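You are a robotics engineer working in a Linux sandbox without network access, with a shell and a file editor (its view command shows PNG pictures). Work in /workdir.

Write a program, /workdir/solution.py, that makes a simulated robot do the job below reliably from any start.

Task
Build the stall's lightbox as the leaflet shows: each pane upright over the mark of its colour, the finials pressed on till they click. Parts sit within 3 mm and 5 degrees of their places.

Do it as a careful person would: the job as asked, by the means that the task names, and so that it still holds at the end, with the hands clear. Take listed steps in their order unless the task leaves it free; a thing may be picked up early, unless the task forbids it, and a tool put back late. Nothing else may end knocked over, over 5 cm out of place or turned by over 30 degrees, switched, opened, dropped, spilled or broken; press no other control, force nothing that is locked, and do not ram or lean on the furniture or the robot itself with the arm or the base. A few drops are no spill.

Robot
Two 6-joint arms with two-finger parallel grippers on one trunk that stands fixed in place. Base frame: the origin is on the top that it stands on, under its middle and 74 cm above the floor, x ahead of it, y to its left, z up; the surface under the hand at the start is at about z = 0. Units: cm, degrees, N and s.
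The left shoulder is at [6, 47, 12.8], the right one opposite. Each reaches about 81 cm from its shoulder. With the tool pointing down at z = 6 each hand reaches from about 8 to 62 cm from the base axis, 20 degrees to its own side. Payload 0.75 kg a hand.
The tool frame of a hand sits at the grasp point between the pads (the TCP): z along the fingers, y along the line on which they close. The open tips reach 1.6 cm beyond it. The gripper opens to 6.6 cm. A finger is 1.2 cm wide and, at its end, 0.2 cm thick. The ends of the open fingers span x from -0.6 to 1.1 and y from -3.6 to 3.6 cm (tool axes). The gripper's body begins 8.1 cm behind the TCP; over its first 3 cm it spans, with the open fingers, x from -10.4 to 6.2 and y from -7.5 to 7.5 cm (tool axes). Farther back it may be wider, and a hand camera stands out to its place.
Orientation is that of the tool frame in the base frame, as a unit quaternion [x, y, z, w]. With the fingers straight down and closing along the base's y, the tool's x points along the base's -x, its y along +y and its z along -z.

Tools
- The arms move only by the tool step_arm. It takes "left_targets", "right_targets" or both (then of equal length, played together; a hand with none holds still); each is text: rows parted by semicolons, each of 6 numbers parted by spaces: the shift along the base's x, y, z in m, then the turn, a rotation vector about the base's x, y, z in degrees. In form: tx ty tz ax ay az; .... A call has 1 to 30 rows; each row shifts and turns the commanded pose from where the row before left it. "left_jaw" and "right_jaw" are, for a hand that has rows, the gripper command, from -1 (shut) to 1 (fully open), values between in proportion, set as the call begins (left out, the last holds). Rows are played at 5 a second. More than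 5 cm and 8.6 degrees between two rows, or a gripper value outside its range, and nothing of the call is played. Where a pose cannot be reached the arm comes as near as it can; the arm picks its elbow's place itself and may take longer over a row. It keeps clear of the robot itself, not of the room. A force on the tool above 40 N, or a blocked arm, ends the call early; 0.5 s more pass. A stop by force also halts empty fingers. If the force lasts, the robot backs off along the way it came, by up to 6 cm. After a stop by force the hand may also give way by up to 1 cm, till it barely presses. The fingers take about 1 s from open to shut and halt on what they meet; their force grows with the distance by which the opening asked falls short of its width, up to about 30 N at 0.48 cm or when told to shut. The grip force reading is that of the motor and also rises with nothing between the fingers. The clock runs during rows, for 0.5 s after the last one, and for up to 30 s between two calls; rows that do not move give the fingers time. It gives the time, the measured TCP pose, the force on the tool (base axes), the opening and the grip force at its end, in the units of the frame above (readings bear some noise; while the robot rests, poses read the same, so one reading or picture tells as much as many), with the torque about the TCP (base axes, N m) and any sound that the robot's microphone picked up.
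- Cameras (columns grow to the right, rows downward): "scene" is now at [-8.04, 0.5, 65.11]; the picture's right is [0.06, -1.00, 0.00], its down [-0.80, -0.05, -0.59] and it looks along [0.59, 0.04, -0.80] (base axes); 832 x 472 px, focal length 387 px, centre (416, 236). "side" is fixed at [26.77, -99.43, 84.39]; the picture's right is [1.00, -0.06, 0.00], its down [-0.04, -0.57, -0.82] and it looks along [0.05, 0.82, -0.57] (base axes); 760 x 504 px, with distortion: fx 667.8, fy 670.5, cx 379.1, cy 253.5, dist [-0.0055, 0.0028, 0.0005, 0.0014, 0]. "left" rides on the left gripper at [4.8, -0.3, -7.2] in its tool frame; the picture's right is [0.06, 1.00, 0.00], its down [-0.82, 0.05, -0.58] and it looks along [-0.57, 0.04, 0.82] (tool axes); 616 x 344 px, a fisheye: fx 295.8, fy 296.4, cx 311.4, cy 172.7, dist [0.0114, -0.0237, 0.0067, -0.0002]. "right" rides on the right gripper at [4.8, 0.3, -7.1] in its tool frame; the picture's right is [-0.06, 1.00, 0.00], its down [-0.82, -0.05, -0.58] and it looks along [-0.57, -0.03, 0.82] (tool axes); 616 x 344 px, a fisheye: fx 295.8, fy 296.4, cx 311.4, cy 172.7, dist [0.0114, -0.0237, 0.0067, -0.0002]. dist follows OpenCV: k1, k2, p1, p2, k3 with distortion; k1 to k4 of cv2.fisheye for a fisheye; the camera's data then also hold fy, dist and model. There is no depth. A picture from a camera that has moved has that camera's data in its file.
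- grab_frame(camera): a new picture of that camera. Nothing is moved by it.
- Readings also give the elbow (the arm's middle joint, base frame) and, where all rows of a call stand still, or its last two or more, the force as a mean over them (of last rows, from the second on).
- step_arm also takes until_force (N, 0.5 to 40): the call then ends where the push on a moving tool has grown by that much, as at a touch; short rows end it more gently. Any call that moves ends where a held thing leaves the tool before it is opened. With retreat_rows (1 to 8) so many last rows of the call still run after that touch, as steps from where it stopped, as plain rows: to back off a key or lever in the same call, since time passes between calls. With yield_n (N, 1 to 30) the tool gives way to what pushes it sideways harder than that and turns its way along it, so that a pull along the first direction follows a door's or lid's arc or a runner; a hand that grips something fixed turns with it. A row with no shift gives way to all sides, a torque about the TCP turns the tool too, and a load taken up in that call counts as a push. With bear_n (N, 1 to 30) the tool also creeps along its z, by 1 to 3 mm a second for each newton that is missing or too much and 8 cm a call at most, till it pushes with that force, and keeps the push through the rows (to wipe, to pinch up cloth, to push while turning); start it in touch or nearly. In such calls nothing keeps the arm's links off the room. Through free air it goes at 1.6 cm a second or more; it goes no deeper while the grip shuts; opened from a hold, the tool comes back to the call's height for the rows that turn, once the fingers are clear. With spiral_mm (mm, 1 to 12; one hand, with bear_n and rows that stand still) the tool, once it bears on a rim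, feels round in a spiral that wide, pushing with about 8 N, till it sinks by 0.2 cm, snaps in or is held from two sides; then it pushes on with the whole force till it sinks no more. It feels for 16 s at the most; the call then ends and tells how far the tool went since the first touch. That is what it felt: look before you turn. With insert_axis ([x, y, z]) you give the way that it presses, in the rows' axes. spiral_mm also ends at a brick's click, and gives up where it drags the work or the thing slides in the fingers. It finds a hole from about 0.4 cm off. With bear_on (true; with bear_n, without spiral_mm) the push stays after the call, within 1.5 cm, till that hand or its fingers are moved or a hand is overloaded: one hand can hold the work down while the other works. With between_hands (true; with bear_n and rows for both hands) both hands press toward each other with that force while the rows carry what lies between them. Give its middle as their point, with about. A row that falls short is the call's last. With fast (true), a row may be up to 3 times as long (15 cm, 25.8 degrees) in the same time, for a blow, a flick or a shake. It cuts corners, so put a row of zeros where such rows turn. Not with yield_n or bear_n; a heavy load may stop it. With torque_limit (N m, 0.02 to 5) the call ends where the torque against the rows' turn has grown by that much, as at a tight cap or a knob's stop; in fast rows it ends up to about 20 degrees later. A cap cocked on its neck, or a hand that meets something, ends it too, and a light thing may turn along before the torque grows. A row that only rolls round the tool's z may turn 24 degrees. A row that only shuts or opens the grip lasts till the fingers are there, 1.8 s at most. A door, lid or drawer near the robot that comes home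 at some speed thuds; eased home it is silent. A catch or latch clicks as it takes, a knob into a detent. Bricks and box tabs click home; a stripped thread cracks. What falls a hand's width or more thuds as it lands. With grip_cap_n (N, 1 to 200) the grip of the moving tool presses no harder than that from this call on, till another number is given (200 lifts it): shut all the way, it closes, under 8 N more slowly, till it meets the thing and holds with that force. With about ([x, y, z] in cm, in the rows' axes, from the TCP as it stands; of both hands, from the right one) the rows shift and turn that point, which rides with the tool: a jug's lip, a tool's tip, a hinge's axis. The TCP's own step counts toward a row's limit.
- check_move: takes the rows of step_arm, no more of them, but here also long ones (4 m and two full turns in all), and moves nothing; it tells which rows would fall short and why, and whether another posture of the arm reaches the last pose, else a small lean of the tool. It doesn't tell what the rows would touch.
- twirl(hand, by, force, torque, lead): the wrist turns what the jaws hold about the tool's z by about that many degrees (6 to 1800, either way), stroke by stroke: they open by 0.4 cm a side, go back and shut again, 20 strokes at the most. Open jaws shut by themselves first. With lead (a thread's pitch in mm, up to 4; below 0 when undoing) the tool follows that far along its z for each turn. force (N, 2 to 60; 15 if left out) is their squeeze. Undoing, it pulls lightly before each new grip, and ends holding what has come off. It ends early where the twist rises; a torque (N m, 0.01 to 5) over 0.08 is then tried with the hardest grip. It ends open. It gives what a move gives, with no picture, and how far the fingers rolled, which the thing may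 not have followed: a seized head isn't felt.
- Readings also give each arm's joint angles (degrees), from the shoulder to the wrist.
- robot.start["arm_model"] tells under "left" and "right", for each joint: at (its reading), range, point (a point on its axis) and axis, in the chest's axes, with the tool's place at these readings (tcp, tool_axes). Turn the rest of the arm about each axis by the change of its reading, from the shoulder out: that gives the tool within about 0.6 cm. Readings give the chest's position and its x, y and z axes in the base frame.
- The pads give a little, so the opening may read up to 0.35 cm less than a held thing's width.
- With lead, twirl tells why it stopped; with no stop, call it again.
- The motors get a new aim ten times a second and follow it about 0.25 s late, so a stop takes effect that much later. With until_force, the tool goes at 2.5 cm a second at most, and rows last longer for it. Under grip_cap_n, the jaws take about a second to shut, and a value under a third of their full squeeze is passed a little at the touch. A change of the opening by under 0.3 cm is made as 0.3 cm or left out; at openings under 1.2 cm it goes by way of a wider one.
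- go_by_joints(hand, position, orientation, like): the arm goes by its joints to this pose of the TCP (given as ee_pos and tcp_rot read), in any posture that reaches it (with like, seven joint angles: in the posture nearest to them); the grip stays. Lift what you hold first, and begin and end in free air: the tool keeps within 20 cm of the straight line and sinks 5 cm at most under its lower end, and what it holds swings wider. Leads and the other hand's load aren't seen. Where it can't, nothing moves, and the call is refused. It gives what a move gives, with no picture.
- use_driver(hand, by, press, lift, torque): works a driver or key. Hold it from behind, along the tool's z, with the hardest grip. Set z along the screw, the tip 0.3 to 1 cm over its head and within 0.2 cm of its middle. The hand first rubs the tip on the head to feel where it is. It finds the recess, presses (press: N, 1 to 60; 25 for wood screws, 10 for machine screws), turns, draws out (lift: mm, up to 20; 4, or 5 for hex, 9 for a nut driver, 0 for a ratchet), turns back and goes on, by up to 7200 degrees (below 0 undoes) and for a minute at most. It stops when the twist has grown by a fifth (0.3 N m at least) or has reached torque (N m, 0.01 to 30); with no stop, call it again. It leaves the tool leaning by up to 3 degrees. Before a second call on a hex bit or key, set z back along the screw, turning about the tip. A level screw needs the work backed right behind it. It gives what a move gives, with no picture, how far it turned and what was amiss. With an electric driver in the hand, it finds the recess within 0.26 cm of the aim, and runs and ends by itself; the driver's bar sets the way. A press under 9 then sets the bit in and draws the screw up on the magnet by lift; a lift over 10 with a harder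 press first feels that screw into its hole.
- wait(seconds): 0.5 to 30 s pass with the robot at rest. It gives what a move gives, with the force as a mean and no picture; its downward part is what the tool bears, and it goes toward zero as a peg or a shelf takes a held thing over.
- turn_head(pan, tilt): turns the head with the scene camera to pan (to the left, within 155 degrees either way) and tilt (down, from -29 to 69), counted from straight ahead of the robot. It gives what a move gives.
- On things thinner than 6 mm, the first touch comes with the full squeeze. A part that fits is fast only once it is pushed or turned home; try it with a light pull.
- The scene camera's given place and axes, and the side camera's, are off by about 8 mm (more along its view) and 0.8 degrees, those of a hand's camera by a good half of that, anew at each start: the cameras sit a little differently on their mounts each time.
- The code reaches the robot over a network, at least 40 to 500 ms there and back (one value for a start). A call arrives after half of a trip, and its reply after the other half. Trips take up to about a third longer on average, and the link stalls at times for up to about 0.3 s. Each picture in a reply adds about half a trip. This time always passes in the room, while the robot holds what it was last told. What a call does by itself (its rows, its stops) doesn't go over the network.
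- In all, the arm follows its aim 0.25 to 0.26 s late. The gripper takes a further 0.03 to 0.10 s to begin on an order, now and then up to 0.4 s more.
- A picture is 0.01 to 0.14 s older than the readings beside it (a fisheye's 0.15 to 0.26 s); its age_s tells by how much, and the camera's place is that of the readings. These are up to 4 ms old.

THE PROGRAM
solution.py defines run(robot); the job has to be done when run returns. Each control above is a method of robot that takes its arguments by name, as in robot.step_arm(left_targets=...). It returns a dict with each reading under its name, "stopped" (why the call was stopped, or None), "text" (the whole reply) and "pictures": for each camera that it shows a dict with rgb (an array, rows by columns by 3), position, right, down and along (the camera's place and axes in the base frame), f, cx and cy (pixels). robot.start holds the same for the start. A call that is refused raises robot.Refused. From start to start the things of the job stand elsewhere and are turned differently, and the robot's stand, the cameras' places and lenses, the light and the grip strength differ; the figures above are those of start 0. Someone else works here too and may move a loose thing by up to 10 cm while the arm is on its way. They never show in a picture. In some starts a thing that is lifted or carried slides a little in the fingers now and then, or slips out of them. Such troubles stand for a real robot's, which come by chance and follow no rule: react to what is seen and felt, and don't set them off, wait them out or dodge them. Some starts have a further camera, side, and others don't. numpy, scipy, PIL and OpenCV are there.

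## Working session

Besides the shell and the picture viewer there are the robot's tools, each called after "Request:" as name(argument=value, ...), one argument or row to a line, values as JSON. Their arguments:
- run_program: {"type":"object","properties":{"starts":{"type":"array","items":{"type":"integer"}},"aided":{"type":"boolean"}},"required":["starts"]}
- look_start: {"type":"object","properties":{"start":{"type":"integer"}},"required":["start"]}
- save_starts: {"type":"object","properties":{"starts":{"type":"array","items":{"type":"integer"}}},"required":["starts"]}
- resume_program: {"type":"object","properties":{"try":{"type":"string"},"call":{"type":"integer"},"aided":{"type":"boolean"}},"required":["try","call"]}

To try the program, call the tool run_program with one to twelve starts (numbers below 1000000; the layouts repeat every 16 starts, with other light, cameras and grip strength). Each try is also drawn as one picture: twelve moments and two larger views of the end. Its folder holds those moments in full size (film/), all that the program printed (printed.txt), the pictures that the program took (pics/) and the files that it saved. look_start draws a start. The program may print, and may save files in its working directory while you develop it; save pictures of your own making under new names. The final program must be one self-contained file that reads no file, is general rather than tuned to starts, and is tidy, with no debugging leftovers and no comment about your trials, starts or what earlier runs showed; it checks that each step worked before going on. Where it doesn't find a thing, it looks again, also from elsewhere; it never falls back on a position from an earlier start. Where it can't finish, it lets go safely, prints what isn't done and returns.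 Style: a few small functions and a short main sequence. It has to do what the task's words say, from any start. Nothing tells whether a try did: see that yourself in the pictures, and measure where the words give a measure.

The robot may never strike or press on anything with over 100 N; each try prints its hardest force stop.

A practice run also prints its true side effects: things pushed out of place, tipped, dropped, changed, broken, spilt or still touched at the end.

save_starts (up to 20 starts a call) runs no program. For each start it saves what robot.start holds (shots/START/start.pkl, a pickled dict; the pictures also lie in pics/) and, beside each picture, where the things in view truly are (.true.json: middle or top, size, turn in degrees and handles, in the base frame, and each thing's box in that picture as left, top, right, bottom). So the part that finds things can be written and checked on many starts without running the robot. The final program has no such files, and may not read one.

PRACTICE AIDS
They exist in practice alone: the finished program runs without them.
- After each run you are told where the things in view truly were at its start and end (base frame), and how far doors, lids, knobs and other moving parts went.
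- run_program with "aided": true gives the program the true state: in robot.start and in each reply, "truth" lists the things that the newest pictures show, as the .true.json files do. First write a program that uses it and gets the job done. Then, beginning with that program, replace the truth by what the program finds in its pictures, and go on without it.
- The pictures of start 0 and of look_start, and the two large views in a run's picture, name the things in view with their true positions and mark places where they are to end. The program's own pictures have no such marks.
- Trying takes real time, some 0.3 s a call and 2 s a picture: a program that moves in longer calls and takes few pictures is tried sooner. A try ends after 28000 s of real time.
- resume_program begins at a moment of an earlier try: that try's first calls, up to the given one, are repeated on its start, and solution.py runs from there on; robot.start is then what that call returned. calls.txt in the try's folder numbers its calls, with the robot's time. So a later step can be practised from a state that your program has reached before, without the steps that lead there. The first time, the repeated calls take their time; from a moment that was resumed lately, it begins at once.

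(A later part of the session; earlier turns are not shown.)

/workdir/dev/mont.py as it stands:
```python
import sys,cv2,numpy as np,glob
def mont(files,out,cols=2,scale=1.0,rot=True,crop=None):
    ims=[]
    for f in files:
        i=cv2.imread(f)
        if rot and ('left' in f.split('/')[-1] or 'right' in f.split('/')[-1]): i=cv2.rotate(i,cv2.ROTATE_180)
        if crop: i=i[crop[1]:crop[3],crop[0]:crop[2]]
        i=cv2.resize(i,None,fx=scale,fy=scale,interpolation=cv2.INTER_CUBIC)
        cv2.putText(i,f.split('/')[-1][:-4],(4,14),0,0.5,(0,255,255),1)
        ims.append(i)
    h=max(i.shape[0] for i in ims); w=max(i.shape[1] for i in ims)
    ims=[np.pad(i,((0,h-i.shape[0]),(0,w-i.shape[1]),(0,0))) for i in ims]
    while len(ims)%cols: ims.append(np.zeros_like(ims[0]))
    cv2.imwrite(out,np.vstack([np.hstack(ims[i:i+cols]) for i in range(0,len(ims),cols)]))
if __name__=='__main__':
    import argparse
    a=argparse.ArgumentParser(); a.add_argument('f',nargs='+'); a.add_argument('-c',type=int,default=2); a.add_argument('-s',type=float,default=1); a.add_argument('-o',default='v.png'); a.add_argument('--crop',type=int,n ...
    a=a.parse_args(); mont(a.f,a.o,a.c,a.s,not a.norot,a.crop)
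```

View /workdir/v.png

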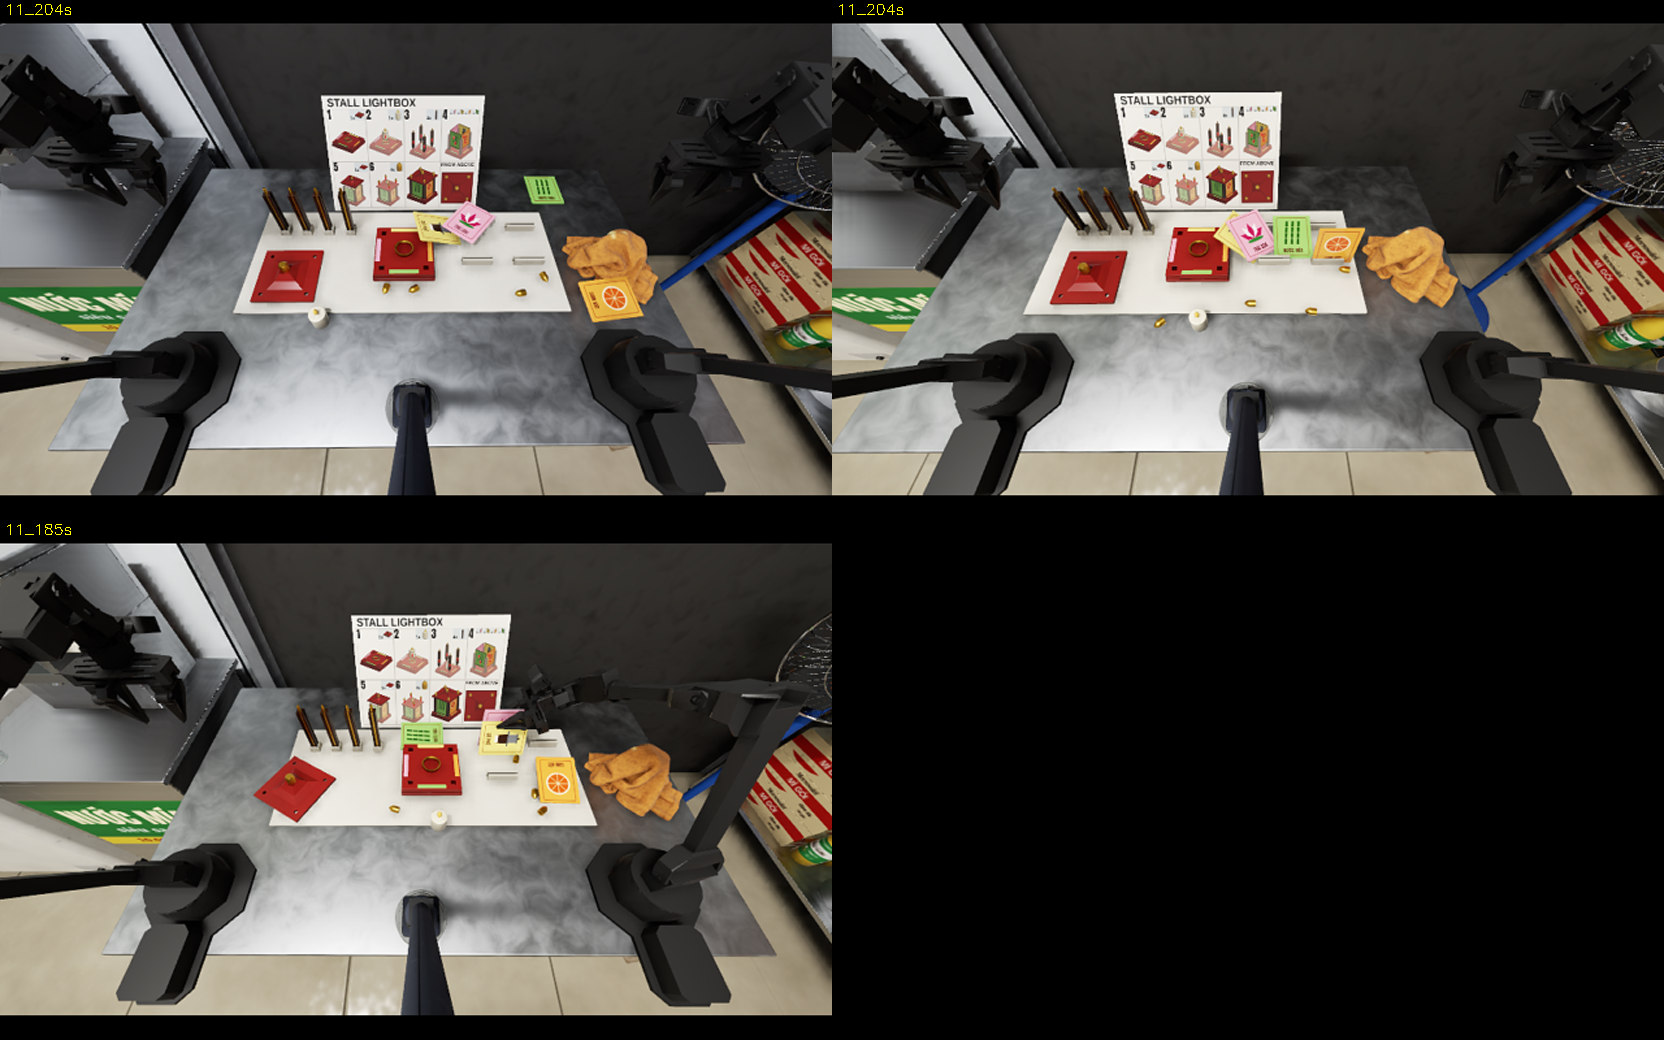

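Request:
run_program(
  starts=[0,21,3],
  aided=true,
)

```text
start 0: the program ran to its end; ended at 248 s after 149 calls; force stops 0; side effects: none; picture: runs/038_start0/film.png
truly, at the start (base frame, cm): green lightbox pane middle [46.5, -30.5, 7.1], turned -90.0 degrees; orange lightbox pane middle [35.0, -30.5, 7.1], turned -90.0 degrees; yellow lightbox pane middle [35.0, -17.0, 7.1], turned -90.0 degrees; pink lightbox pane middle [46.5, -17.0, 7.1], turned -90.0 degrees; grooved post middle [45.3, 35.0, 9.0], turned -180.0 degrees; grooved post middle [45.3, 29.0, 9.0], turned 90.0 degrees; grooved post middle [45.3, 23.0, 9.0], turned -180.0 degrees; grooved post middle [45.3, 17.0, 9.0], turned 90.0 degrees; battery candle middle [24.9, -13.4, 4.2], turned -102.0 degrees; lightbox roof middle [32.4, 33.0, 3.5], turned 78.0 degrees; brass finial middle [30.4, -8.9, 1.6], turned 132.0 degrees; brass finial middle [22.4, 9.6, 1.6], turned 58.0 degrees; brass finial middle [28.8, -21.8, 1.6], turned 16.0 degrees; brass finial middle [30.0, -27.1, 1.6], turned -136.0 degrees; lightbox plinth middle [36.8, 2.0, 2.8], turned -90.0 degrees; lightbox board middle [36.8, 2.0, 1.5], turned -90.0 degrees
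truly, at the end (base frame, cm): green lightbox pane middle [46.5, -30.5, 7.1], turned -90.0 degrees; orange lightbox pane middle [14.4, -24.5, 0.2], turned -92.0 degrees; yellow lightbox pane middle [35.0, -17.0, 7.1], turned -90.0 degrees; pink lightbox pane middle [46.5, -17.0, 7.1], turned -90.0 degrees; grooved post middle [45.3, 35.0, 9.0], turned -180.0 degrees; grooved post middle [45.3, 29.0, 9.0], turned 90.0 degrees; grooved post middle [45.3, 23.0, 9.0], turned -180.0 degrees; grooved post middle [45.3, 17.0, 9.0], turned 90.0 degrees; battery candle middle [24.9, -13.4, 4.2], turned -102.0 degrees; lightbox roof middle [32.4, 33.0, 3.5], turned 78.0 degrees; brass finial middle [30.4, -8.9, 1.6], turned 132.0 degrees; brass finial middle [22.4, 9.6, 1.6], turned 58.0 degrees; brass finial middle [28.8, -21.8, 1.6], turned 16.0 degrees; brass finial middle [30.0, -27.1, 1.6], turned -136.0 degrees; orange t-shirt middle [33.7, -50.8, 3.2], its own corners (two of the hem, then the upper outer ends) [[33.3, -42.9, 0.1], [34.1, -50.1, 0.1], [23.9, -55.7, 0.1], [41.4, -45.3, 0.1]], the middle of its top edge [31.4, -59.2, 0.5], 20% lying open; lightbox plinth middle [36.8, 2.0, 2.8], turned -90.0 degrees
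3.5 -26.4   0.2] yaw -96 tilt 90 [0.0, 0.4]
  th 20 r 11.88 a 19.8 [ 0.7 -0.2 -2. ] [-23.5 -26.4   0.2] yaw -96 tilt 90 [0.0, 0.4]
  th 28 r 11.39 a 27.6 [-0.1  0.8 -1.2] [-23.5 -26.4   0.2] yaw -96 tilt 90 [0.0, 0.4]
  th 36 r 11.02 a 35.5 [-0.4 -0.2 -1.6] [-23.5 -26.4   0.2] yaw -96 tilt 90 [0.0, 0.4]
  th 44 r 10.64 a 43.7 [-0.7 -0.1 -2.2] [-23.5 -26.4   0.2] yaw -96 tilt 90 [0.0, 0.4]
  th 52 r 10.52 a 51.7 [-0.5 -0.4 -2.7] [-23.5 -26.4   0.2] yaw -96 tilt 90 [0.0, 0.4]
  th 60 r 10.46 a 59.1 [-1.  -0.2 -1.4] [-23.5 -26.4   0.2] yaw -96 tilt 90 [0.0, 0.4]
  end [-23.5 -26.4   0.2] yaw -96 tilt 90 [0.0, 0.4]
  cost 0.2935131050145804
DRAG 0.3 from [-23.5 -26.4   0.2] yaw -96 tilt 90 [0.0, 0.4] by [ 1.51 -0.6   0.    0.   -0.    6.  ] F [-1.7 -2.5 13.2] [ 0.01  0.04 -0.1  -0.04 -0.09 -0.4 ]
   [-23.3 -26.3   0.2] yaw -95 tilt 90 [0.0, 0.4] F [-3.5 -0.2 10.5] [-0.28  0.24 -0.09  0.38  0.21 -0.51]
   [-22.9 -26.3   0.2] yaw -94 tilt 90 [0.0, 0.4] F [-5.4 -0.4 13.3] [-0.38  0.33 -0.12  0.4   0.11 -0.06]
   [-22.6 -26.4   0.2] yaw -94 tilt 90 [0.0, 0.4] F [-7.2  0.5 15.6] [-0.53  0.45 -0.07  0.59  0.51  0.09]
  dragged [-22.4 -26.5   0.2] yaw -92 tilt 90 [0.0, 0.4]
STAND pitch 45 over 0.6 press 0.3 L 12.5
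  cost inf
  down [-5.2 -4.3 17.5] [-0.1  -0.06  0.01 -0.51 -0.26  0.41]
  push want 13.40 r 14.06 [-11.2  -4.8  16.4]
  push want 13.46 r 14.06 [-12.6  -7.5  21.6]
  push want 13.46 r 14.07 [-10.6  -6.4  17.1]
  push want 13.47 r 14.07 [-10.7  -7.3  16.7]
  push want 13.47 r 14.06 [-12.2  -7.1  20.8]
  push want 13.46 r 14.06 [-11.8  -8.1  21.4]
  push want 13.46 r 14.07 [-11.8  -5.5  21.3]
   [-22.4 -26.5   0.2] yaw -92 tilt 90 [0.0, 0.4]
  th 3 r 13.57 a 3.2 [ 0.  -0.3 -2.3] [-22.4 -26.5   0.2] yaw -92 tilt 90 [0.0, 0.4]
  th 7 r 13.10 a 7.6 [-1.7  1.2 -1.4] [-22.4 -26.5   0.2] yaw -92 tilt 90 [0.0, 0.4]
  th 13 r 12.61 a 13.1 [-0.5 -0.1 -1.4] [-22.4 -26.5   0.2] yaw -92 tilt 90 [0.0, 0.4]
  th 20 r 12.19 a 20.4 [-1.1 -0.1 -0.9] [-22.4 -26.5   0.2] yaw -92 tilt 90 [0.0, 0.4]
  th 28 r 11.73 a 28.1 [-0.6  0.1 -1.1] [-22.4 -26.5   0.2] yaw -92 tilt 90 [0.0, 0.4]
  th 36 r 11.31 a 35.8 [-0.3  0.2 -1.5] [-22.4 -26.5   0.2] yaw -92 tilt 90 [0.0, 0.4]
  th 44 r 10.90 a 43.5 [-0.8  0.7 -1.5] [-22.4 -26.5   0.2] yaw -92 tilt 90 [0.0, 0.4]
  th 52 r 10.54 a 51.2 [-0.2 -0.9 -1.5] [-22.4 -26.5   0.2] yaw -92 tilt 90 [0.0, 0.4]
  th 60 r 10.53 a 59.8 [-0.9  0.3 -2.2] [-22.4 -26.5   0.2] yaw -92 tilt 90 [0.0, 0.4]
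  end [-22.4 -26.5   0.2] yaw -92 tilt 90 [0.0, 0.4]

start 21: the program ran to its end; ended at 250 s after 150 calls; force stops 0; side effects: sl pane orange is still touched; picture: runs/038_start21/film.png
truly, at the start (base frame, cm): green lightbox pane middle [46.5, -25.5, 7.1], turned -90.0 degrees; orange lightbox pane middle [35.0, -25.5, 7.1], turned -90.0 degrees; yellow lightbox pane middle [35.0, -12.0, 7.1], turned -90.0 degrees; pink lightbox pane middle [46.5, -12.0, 7.1], turned -90.0 degrees; grooved post middle [45.3, 40.0, 9.0], turned -180.0 degrees; grooved post middle [45.3, 34.0, 9.0], turned 90.0 degrees; grooved post middle [45.3, 28.0, 9.0], turned -180.0 degrees; grooved post middle [45.3, 22.0, 9.0], turned 90.0 degrees; battery candle middle [23.7, 1.0, 4.2], turned -124.0 degrees; lightbox roof middle [31.7, 33.0, 3.5], turned 32.0 degrees; brass finial middle [31.2, -6.7, 1.6], turned -105.0 degrees; brass finial middle [18.1, 0.6, 0.8], turned -13.0 degrees; brass finial middle [30.3, -23.8, 1.6], turned -52.0 degrees; brass finial middle [25.3, -20.6, 1.6], turned -149.0 degrees; lightbox plinth middle [36.8, 7.0, 2.8], turned -90.0 degrees; lightbox board middle [36.8, 7.0, 1.5], turned -90.0 degrees
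truly, at the end (base frame, cm): green lightbox pane middle [46.5, -25.5, 7.1], turned -90.0 degrees; orange lightbox pane middle [10.6, -18.4, 9.3], turned -111.0 degrees; yellow lightbox pane middle [35.0, -12.0, 7.1], turned -90.0 degrees; pink lightbox pane middle [46.5, -12.0, 7.1], turned -90.0 degrees; grooved post middle [45.3, 40.0, 9.0], turned -180.0 degrees; grooved post middle [45.3, 34.0, 9.0], turned 90.0 degrees; grooved post middle [45.3, 28.0, 9.0], turned -180.0 degrees; grooved post middle [45.3, 22.0, 9.0], turned 90.0 degrees; battery candle middle [23.7, 1.0, 4.2], turned -124.0 degrees; lightbox roof middle [31.7, 33.0, 3.5], turned 32.0 degrees; brass finial middle [31.2, -6.7, 1.6], turned -105.0 degrees; brass finial middle [18.1, 0.6, 0.8], turned -13.0 degrees; brass finial middle [30.3, -23.8, 1.6], turned -52.0 degrees; brass finial middle [25.3, -20.6, 1.6], turned -149.0 degrees; orange t-shirt middle [33.7, -45.8, 3.2], its own corners (two of the hem, then the upper outer ends) [[33.3, -37.9, 0.1], [34.1, -45.1, 0.1], [23.9, -50.7, 0.1], [41.4, -40.3, 0.1]], the middle of its top edge [31.4, -54.2, 0.5], 20% lying open; lightbox plinth middle [36.8, 7.0, 2.8], turned -90.0 degrees
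[ 0.   0.  -1.7] [-27.5 -24.3   0.2] yaw -119 tilt 90 [0.0, 0.4]
  th 20 r 12.35 a 20.5 [-0.3  0.2 -1. ] [-27.5 -24.3   0.2] yaw -119 tilt 90 [0.0, 0.4]
  th 28 r 12.06 a 28.2 [ 0.2  0.1 -2.2] [-27.5 -24.3   0.2] yaw -119 tilt 90 [0.0, 0.4]
  th 36 r 11.84 a 36.2 [ 0.   0.1 -0.9] [-27.5 -24.3   0.2] yaw -119 tilt 90 [0.0, 0.4]
  th 44 r 11.49 a 44.5 [-0.6  0.  -1. ] [-27.5 -24.3   0.2] yaw -119 tilt 90 [0.0, 0.4]
  th 52 r 11.16 a 51.8 [-0.4  0.  -1.3] [-27.5 -24.3   0.2] yaw -119 tilt 90 [0.0, 0.4]
  th 60 r 10.81 a 59.6 [-0.4  0.6 -2.2] [-27.5 -24.3   0.2] yaw -119 tilt 90 [0.0, 0.4]
  end [-27.5 -24.3   0.2] yaw -119 tilt 90 [0.0, 0.4]
  cost 0.25000344681429676
DRAG 0.2 from [-27.5 -24.3   0.2] yaw -119 tilt 90 [0.0, 0.4] by [ 5.6  -2.53  0.   -0.    0.   29.  ] F [ 1.1 -1.  10.1] [-0.02 -0.12 -0.13  0.01  0.03 -0.39]
   [-27.3 -24.3   0.2] yaw -119 tilt 90 [0.0, 0.4] F [ 0.   1.1 -0.6] [ 0.    0.06  0.    0.43  0.09 -0.09]
   [-27.3 -24.3   0.2] yaw -119 tilt 90 [0.0, 0.4] F [0.6 2.2 0.4] [-0.04 -0.01 -0.09  0.5   0.36  0.07]
   [-26.  -25.4   0.2] yaw -112 tilt 90 [0.0, 0.4] F [-2.4  2.6  8.4] [-0.5   0.17 -0.12  0.62  0.98 -0.15]
  dragged [-25.9 -25.6   0.2] yaw -111 tilt 90 [0.0, 0.4]
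STAND pitch 38 over 0.8 press 0.2 L 12.5
  cost 1.112453298598766
  down [-2.8 -6.1 18.1] [ 0.04 -0.07  0.4  -0.23 -1.13  0.4 ]
  push want 13.20 r 13.50 [-5.1 -3.1 18.7]
  push want 12.70 r 13.10 [-6.6 -0.5 17.7]
  push want 12.30 r 12.66 [-5.8  0.9 13.1]
  push want 11.86 r 12.33 [-5.1 -0.1 16.5]
  push want 11.53 r 11.95 [-6.   0.7 15.2]
  push want 11.15 r 11.65 [-7.5 -1.8 18.9]
   [-23.6 -25.1   0.2] yaw -111 tilt 90 [0.0, 0.4]
  th 3 r 11.57 a 3.0 [-5.1  3.4 -1. ] [-23.6 -25.1   0.4] yaw -110 tilt 91 [0.0, 0.7]
  th 7 r 11.60 a 6.1 [-5.8  1.4 -0.5] [-23.6 -25.1   0.8] yaw -110 tilt 94 [0.0, 1.5]
  th 13 r 11.64 a 11.7 [-5.7 -0.5 -0.8] [-23.5 -25.1   1.5] yaw -110 tilt 99 [0.0, 3.0]
  th 20 r 11.70 a 17.0 [-5.   0.  -6.3] [-23.4 -25.2   2.2] yaw -110 tilt 104 [0.2, 4.3]
  th 28 r 10.98 a 28.4 [-1.  -0.4 -1.6] [-21.9 -25.4   4. ] yaw -111 tilt 104 [1.9, 6.1]
  th 36 r 10.26 a 35.4 [-0.6  1.2 -1.6] [-20.5 -25.4   4.7] yaw -111 tilt 103 [2.7, 6.8]
  th 44 r 10.36 a 43.5 [-0.3  0.6 -1.8] [-19.7 -25.4   5.9] yaw -111 tilt 103 [3.8, 8.0]
  th 52 r 10.23 a 51.5 [-1.1  1.2 -1.4] [-18.5 -25.4   6.9] yaw -111 tilt 103 [4.8, 8.9]
  th 60 r 10.21 a 58.5 [ 0.3  0.1 -2.1] [-17.5 -25.4   7.5] yaw -111 tilt 103 [5.4, 9.6]
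  end [-26.2 -25.4   9.3] yaw -111 tilt 103 [7.2, 11.4]

start 3: the program ran to its end; ended at 226 s after 150 calls; force stops 0; side effects: none; picture: runs/038_start3/film.png
truly, at the start (base frame, cm): green lightbox pane middle [46.5, -30.5, 7.1], turned -90.0 degrees; orange lightbox pane middle [35.0, -30.5, 7.1], turned -90.0 degrees; yellow lightbox pane middle [35.0, -17.0, 7.1], turned -90.0 degrees; pink lightbox pane middle [46.5, -17.0, 7.1], turned -90.0 degrees; grooved post middle [45.3, 35.0, 9.0], turned -180.0 degrees; grooved post middle [45.3, 29.0, 9.0], turned 90.0 degrees; grooved post middle [45.3, 23.0, 9.0], turned -180.0 degrees; grooved post middle [45.3, 17.0, 9.0], turned 90.0 degrees; battery candle middle [18.8, 21.1, 3.4], turned 165.0 degrees; lightbox roof middle [30.8, 31.0, 3.5], turned -90.0 degrees; brass finial middle [26.4, 6.4, 1.6], turned -106.0 degrees; brass finial middle [26.4, -0.3, 1.6], turned -149.0 degrees; brass finial middle [29.6, -33.4, 1.6], turned -76.0 degrees; brass finial middle [25.2, -26.2, 1.6], turned -170.0 degrees; lightbox plinth middle [36.8, 2.0, 2.8], turned -90.0 degrees; lightbox board middle [36.8, 2.0, 1.5], turned -90.0 degrees
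truly, at the end (base frame, cm): green lightbox pane middle [46.5, -30.5, 7.1], turned -90.0 degrees; orange lightbox pane middle [14.3, -19.3, 0.2], turned -87.0 degrees; yellow lightbox pane middle [35.0, -17.0, 7.1], turned -90.0 degrees; pink lightbox pane middle [46.5, -17.0, 7.1], turned -90.0 degrees; grooved post middle [45.3, 35.0, 9.0], turned -180.0 degrees; grooved post middle [45.3, 29.0, 9.0], turned 90.0 degrees; grooved post middle [45.3, 23.0, 9.0], turned -180.0 degrees; grooved post middle [45.3, 17.0, 9.0], turned 90.0 degrees; battery candle middle [18.8, 21.1, 3.4], turned 165.0 degrees; lightbox roof middle [30.8, 31.0, 3.5], turned -90.0 degrees; brass finial middle [26.4, 6.4, 1.6], turned -106.0 degrees; brass finial middle [26.4, -0.3, 1.6], turned -149.0 degrees; brass finial middle [29.6, -33.4, 1.6], turned -76.0 degrees; brass finial middle [25.2, -26.2, 1.6], turned -170.0 degrees; lightbox plinth middle [36.8, 2.0, 2.8], turned -90.0 degrees; lightbox board middle [36.8, 2.0, 1.5], turned -90.0 degrees
[-22.3 -18.9   0.2] yaw -90 tilt 90 [0.0, 0.4]
  th 20 r 10.38 a 20.7 [-1.3  0.9 -1.4] [-22.3 -18.9   0.2] yaw -90 tilt 90 [0.0, 0.4]
  th 28 r 10.19 a 28.4 [ 0.1 -0.5 -1.1] [-22.3 -18.9   0.2] yaw -90 tilt 90 [0.0, 0.4]
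  th 36 r 10.21 a 36.2 [-0.5 -0.4 -1. ] [-22.3 -18.9   0.2] yaw -90 tilt 90 [0.0, 0.4]
  th 44 r 10.22 a 44.2 [ 0.2  0.3 -0.8] [-22.3 -18.9   0.2] yaw -90 tilt 90 [0.0, 0.4]
  th 52 r 10.13 a 51.6 [ 0.1 -0.5 -1.6] [-22.3 -18.9   0.2] yaw -90 tilt 90 [0.0, 0.4]
  th 60 r 10.17 a 59.6 [-0.7  0.6 -2.3] [-22.3 -18.9   0.2] yaw -90 tilt 90 [0.0, 0.4]
  end [-22.3 -18.9   0.2] yaw -90 tilt 90 [0.0, 0.4]
  cost 0.29379514656980354
DRAG 0.45 from [-22.3 -18.9   0.2] yaw -90 tilt 90 [0.0, 0.4] by [ 0.35 -8.1   0.    0.    0.    0.  ] F [-1.4 -3.7 19.2] [ 0.01 -0.01  0.01  0.21 -0.   -0.01]
   [-22.5 -20.2   0.2] yaw -87 tilt 90 [0.0, 0.4] F [-1.5  3.5  3.8] [-0.01  0.37  0.05  1.24 -0.43 -0.16]
   [-22.6 -20.8   0.2] yaw -86 tilt 90 [0.0, 0.4] F [0.1 2.3 0.6] [ 0.11  0.22 -0.05  1.01 -0.32  0.05]
   [-22.5 -21.3   0.2] yaw -87 tilt 90 [0.0, 0.4] F [0.1 2.6 1.3] [ 0.12  0.32 -0.06  1.12 -0.44  0.03]
  dragged [-22.5 -21.3   0.2] yaw -87 tilt 90 [0.0, 0.4]
STAND pitch 55 over 0.8 press 0.45 L 12.5
  cost 0.5366684687906691
  down [-5.4 -7.1 23.1] [-0.14  0.07  0.12  0.17 -0.14  0.33]
  push want 13.20 r 14.08 [-9.4 -6.7 23.9]
  push want 13.28 r 14.07 [-9.2 -9.3 23.4]
  push want 13.27 r 14.07 [-10.4  -7.6  22.7]
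  push want 13.27 r 14.07 [-9.5 -7.4 24.2]
  push want 13.27 r 14.06 [-8.2 -4.8 18.9]
  push want 13.26 r 14.06 [-9.2 -6.9 21.4]
  push want 13.26 r 14.07 [-10.2  -7.9  25.2]
   [-22.5 -21.3   0.2] yaw -87 tilt 90 [0.0, 0.4]
  th 3 r 13.48 a 4.1 [ 0.  -1.  -1.6] [-22.5 -21.3   0.2] yaw -87 tilt 90 [0.0, 0.4]
  th 7 r 12.84 a 7.6 [ 0.   0.  -0.8] [-22.5 -21.3   0.2] yaw -87 tilt 90 [0.0, 0.4]
  th 13 r 12.22 a 13.9 [ 0.3 -1.  -1.8] [-22.5 -21.3   0.2] yaw -87 tilt 90 [0.0, 0.4]
  th 20 r 11.49 a 20.9 [-1.2 -0.6 -1.3] [-22.5 -21.3   0.2] yaw -87 tilt 90 [0.0, 0.4]
  th 28 r 10.89 a 28.8 [-0.1 -0.2 -1.8] [-22.5 -21.3   0.2] yaw -87 tilt 90 [0.0, 0.4]
  th 36 r 10.49 a 36.9 [-0.7 -0.7 -0.5] [-22.5 -21.3   0.2] yaw -87 tilt 90 [0.0, 0.4]
  th 44 r 10.28 a 44.1 [-0.6 -0.1 -1.5] [-22.5 -21.3   0.2] yaw -87 tilt 90 [0.0, 0.4]
  th 52 r 10.24 a 51.9 [-0.1  0.4 -1.2] [-22.5 -21.3   0.2] yaw -87 tilt 90 [0.0, 0.4]
  th 60 r 10.26 a 59.1 [ 0.2 -0.6 -0.7] [-22.5 -21.3   0.2] yaw -87 tilt 90 [0.0, 0.4]
  end [-22.5 -21.3   0.2] yaw -87 tilt 90 [0.0, 0.4]
```

```bash
cd /workdir; head -30 runs/038_start3/printed.txt | cut -c1-150; head -22 runs/038_start0/printed.txt | cut -c1-150;  P=runs/038_start21/pics; python3 dev/mont.py $(ls $P/*_right.png | tail -5) $(ls $P/*_scene.png | tail -7 | head -1) -c 2 --norot
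```

```text
 [1] #26 seize orange pane true [ -1.8 -32.5   7.1] yaw -90 tilt 2 | est-true [ 0.39 -0.08 -0.01] yaw -0.3 tilt 0.9 fit 0.85/168 moved [ 0.2  -0.07 -0
drop cost 0.25575798557171775
lies [-28.3 -24.8   0.2] yaw -106 tilt 90 [0.0, 0.4]
  cost 0.28812124499652103
DRAG 0.45 from [-28.3 -24.8   0.2] yaw -106 tilt 90 [0.0, 0.4] by [ 6.34 -2.1   0.    0.    0.   16.  ] F [-1.5 -6.9 23.9] [-0.04  0.13 -0.06  0.69  0
   [-25.  -17.3   0.2] yaw -102 tilt 90 [0.0, 0.4] F [-4.   2.4 12.6] [-0.43  0.75 -0.08  1.32 -0.03  0.6 ]
   [-23.4 -17.9   0.2] yaw -98 tilt 90 [0.0, 0.4] F [-3.   3.2 13.2] [-0.33  0.83 -0.09  1.44  0.28  0.37]
   [-22.5 -18.5   0.2] yaw -93 tilt 90 [0.0, 0.4] F [-9.7  2.8 18.7] [-0.82  0.81 -0.1   1.34  0.8   1.75]
  dragged [-22.3 -18.9   0.2] yaw -90 tilt 90 [0.0, 0.4]
STAND pitch 38 over 1.0 press 0.45 L 12.5
  cost 0.841478765874137
  down [-2.  -3.1 13.6] [-0.06 -0.02  0.18  0.27 -0.31  0.16]
  push want 13.00 r 14.04 [-12.9  -5.6  22.2]
  push want 13.04 r 14.05 [-12.5  -8.4  21.1]
  push want 13.05 r 14.05 [-11.9  -9.1  21.7]
  push want 13.05 r 14.05 [-10.9  -6.7  17.6]
  push want 13.05 r 14.05 [-10.6  -8.5  17.3]
  push want 13.05 r 14.05 [-12.1  -6.9  20.1]
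  push want 13.05 r 14.05 [-12.1  -9.1  19.1]
   [-22.3 -18.9   0.2] yaw -90 tilt 90 [0.0, 0.4]
  th 3 r 13.12 a 4.1 [-0.3 -0.8 -1.8] [-22.3 -18.9   0.2] yaw -90 tilt 90 [0.0, 0.4]
  th 7 r 12.16 a 8.2 [-1.2  1.5 -2. ] [-22.3 -18.9   0.2] yaw -90 tilt 90 [0.0, 0.4]
  th 13 r 11.18 a 13.6 [-1.4  2.1 -0.9] [-22.3 -18.9   0.2] yaw -90 tilt 90 [0.0, 0.4]
  th 20 r 10.38 a 20.7 [-1.3  0.9 -1.4] [-22.3 -18.9   0.2] yaw -90 tilt 90 [0.0, 0.4]
  th 28 r 10.19 a 28.4 [ 0.1 -0.5 -1.1] [-22.3 -18.9   0.2] yaw -90 tilt 90 [0.0, 0.4]
  th 36 r 10.21 a 36.2 [-0.5 -0.4 -1. ] [-22.3 -18.9   0.2] yaw -90 tilt 90 [0.0, 0.4]
  th 44 r 10.22 a 44.2 [ 0.2  0.3 -0.8] [-22.3 -18.9   0.2] yaw -90 tilt 90 [0.0, 0.4]
  th 52 r 10.13 a 51.6 [ 0.1 -0.5 -1.6] [-22.3 -18.9   0.2] yaw -90 tilt 90 [0.0, 0.4]
  th 60 r 10.17 a 59.6 [-0.7  0.6 -2.3] [-22.3 -18.9   0.2] yaw -90 tilt 90 [0.0, 0.4]
  end [-22.3 -18.9   0.2] yaw -90 tilt 90 [0.0, 0.4]
 [1] #26 seize orange pane true [ -1.8 -32.5   7.1] yaw -90 tilt 2 | est-true [ 0.16 -0.08 -0.07] yaw -0.1 tilt 0.6 fit 0.86/172 moved [-0.09 -0.14 -0
drop cost 0.2650989983008064
lies [-28.1 -24.7   0.2] yaw -106 tilt 90 [0.0, 0.4]
  cost 0.30310288176746203
DRAG 0.3 from [-28.1 -24.7   0.2] yaw -106 tilt 90 [0.0, 0.4] by [ 6.14 -2.2   0.    0.    0.   16.  ] F [-0.6 -3.4 20.7] [ 0.02  0.01 -0.11  0.17  0.
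   [-27.4 -24.8   0.2] yaw -104 tilt 90 [0.0, 0.4] F [-0.7  1.1 -1.2] [ 0.01  0.1  -0.07  0.65  0.05 -0.2 ]
   [-25.7 -25.5   0.2] yaw -100 tilt 90 [0.0, 0.4] F [-4.9  1.4 13.7] [-0.32  0.27 -0.09  0.63  0.72 -0.18]
   [-23.7 -26.2   0.2] yaw -95 tilt 90 [0.0, 0.4] F [-6.1  0.4 16. ] [-0.45  0.41 -0.06  1.08  0.8  -0.04]
  dragged [-23.5 -26.4   0.2] yaw -96 tilt 90 [0.0, 0.4]
STAND pitch 80 over 0.5 press 0.3 L 12.5
  cost 0.30583432023325025
  down [-1.7 -7.5 25.6] [ 0.01 -0.02 -0.08 -0.13 -0.08  0.14]
  push want 13.50 r 13.97 [-7.4 -9.5 32. ]
  push want 13.47 r 13.96 [-6.3 -8.6 30.1]
  push want 13.46 r 13.96 [-6.2 -9.2 26.5]
  push want 13.46 r 13.96 [-6.4 -7.9 28. ]
  push want 13.46 r 13.96 [-6.2 -8.6 29.2]
  push want 13.46 r 13.95 [-6.7 -8.5 27.9]
  push want 13.45 r 13.95 [ -6.9 -11.8  30.5]
   [-23.5 -26.4   0.2] yaw -96 tilt 90 [0.0, 0.4]
  th 3 r 13.52 a 3.0 [ 0.1 -0.4 -1.4] [-23.5 -26.4   0.2] yaw -96 tilt 90 [0.0, 0.4]
  th 7 r 12.95 a 6.8 [ 0.7  0.2 -1.6] [-23.5 -26.4   0.2] yaw -96 tilt 90 [0.0, 0.4]
```

View /workdir/v.png

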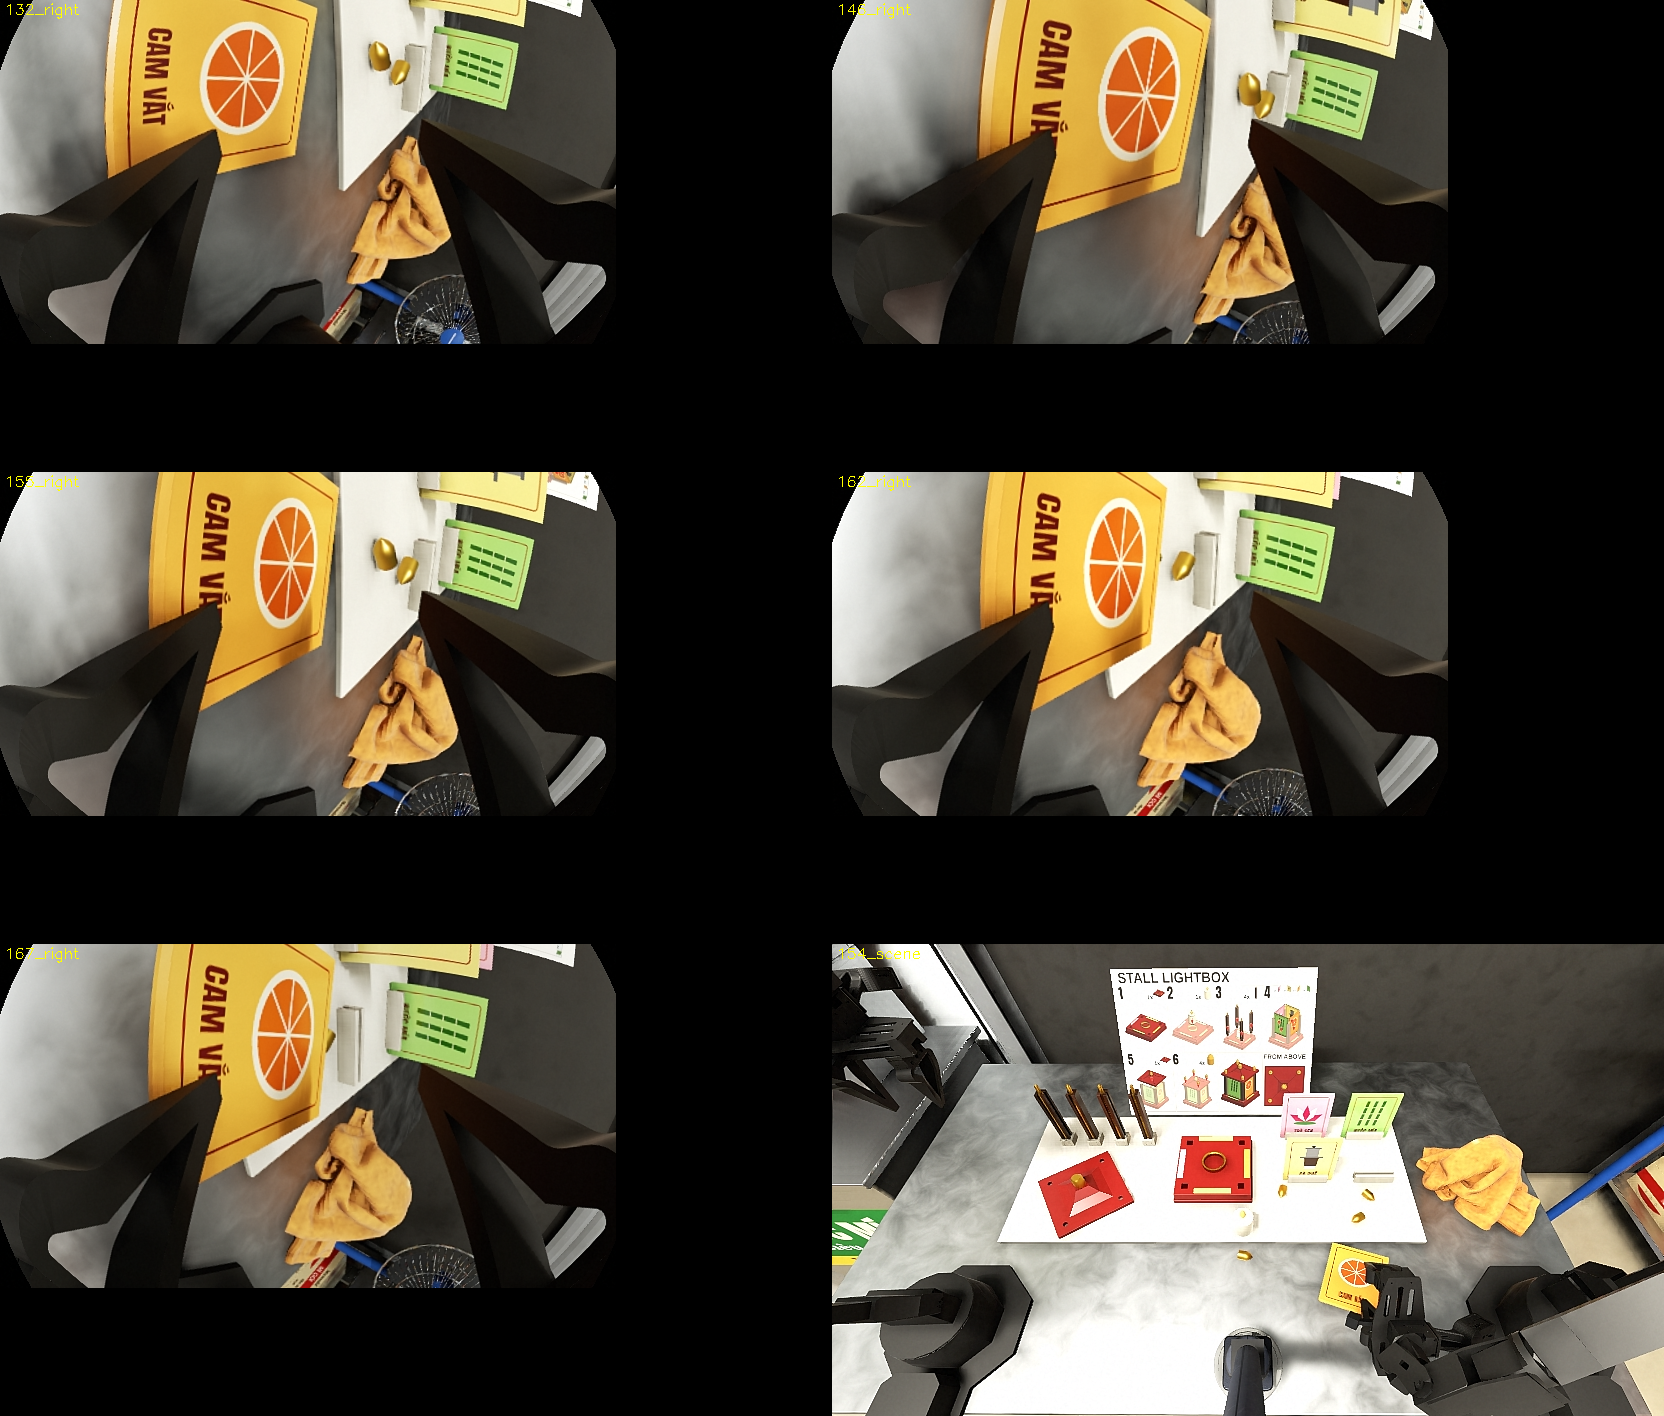

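```bash
cd /workdir && dev/mk.sh && wc -l src/*.py solution.py && diff solution.py sol_035.py && echo same; cat dev/mk.sh
```

```text
    94 src/a_geom.py
   192 src/b_arm.py
    99 src/c_parts.py
   354 src/d_vision.py
   204 src/e_bench.py
   319 src/f_survey.py
   200 src/g_plan.py
   389 src/h_handle.py
   111 src/i_main.py
  1962 solution.py
  3924 total
same
#!/bin/bash
# mk.sh [dev files...]: solution.py = sources + practice-only files
cd /workdir; cat src/*.py "$@" > solution.py; python3 -m py_compile solution.py
```

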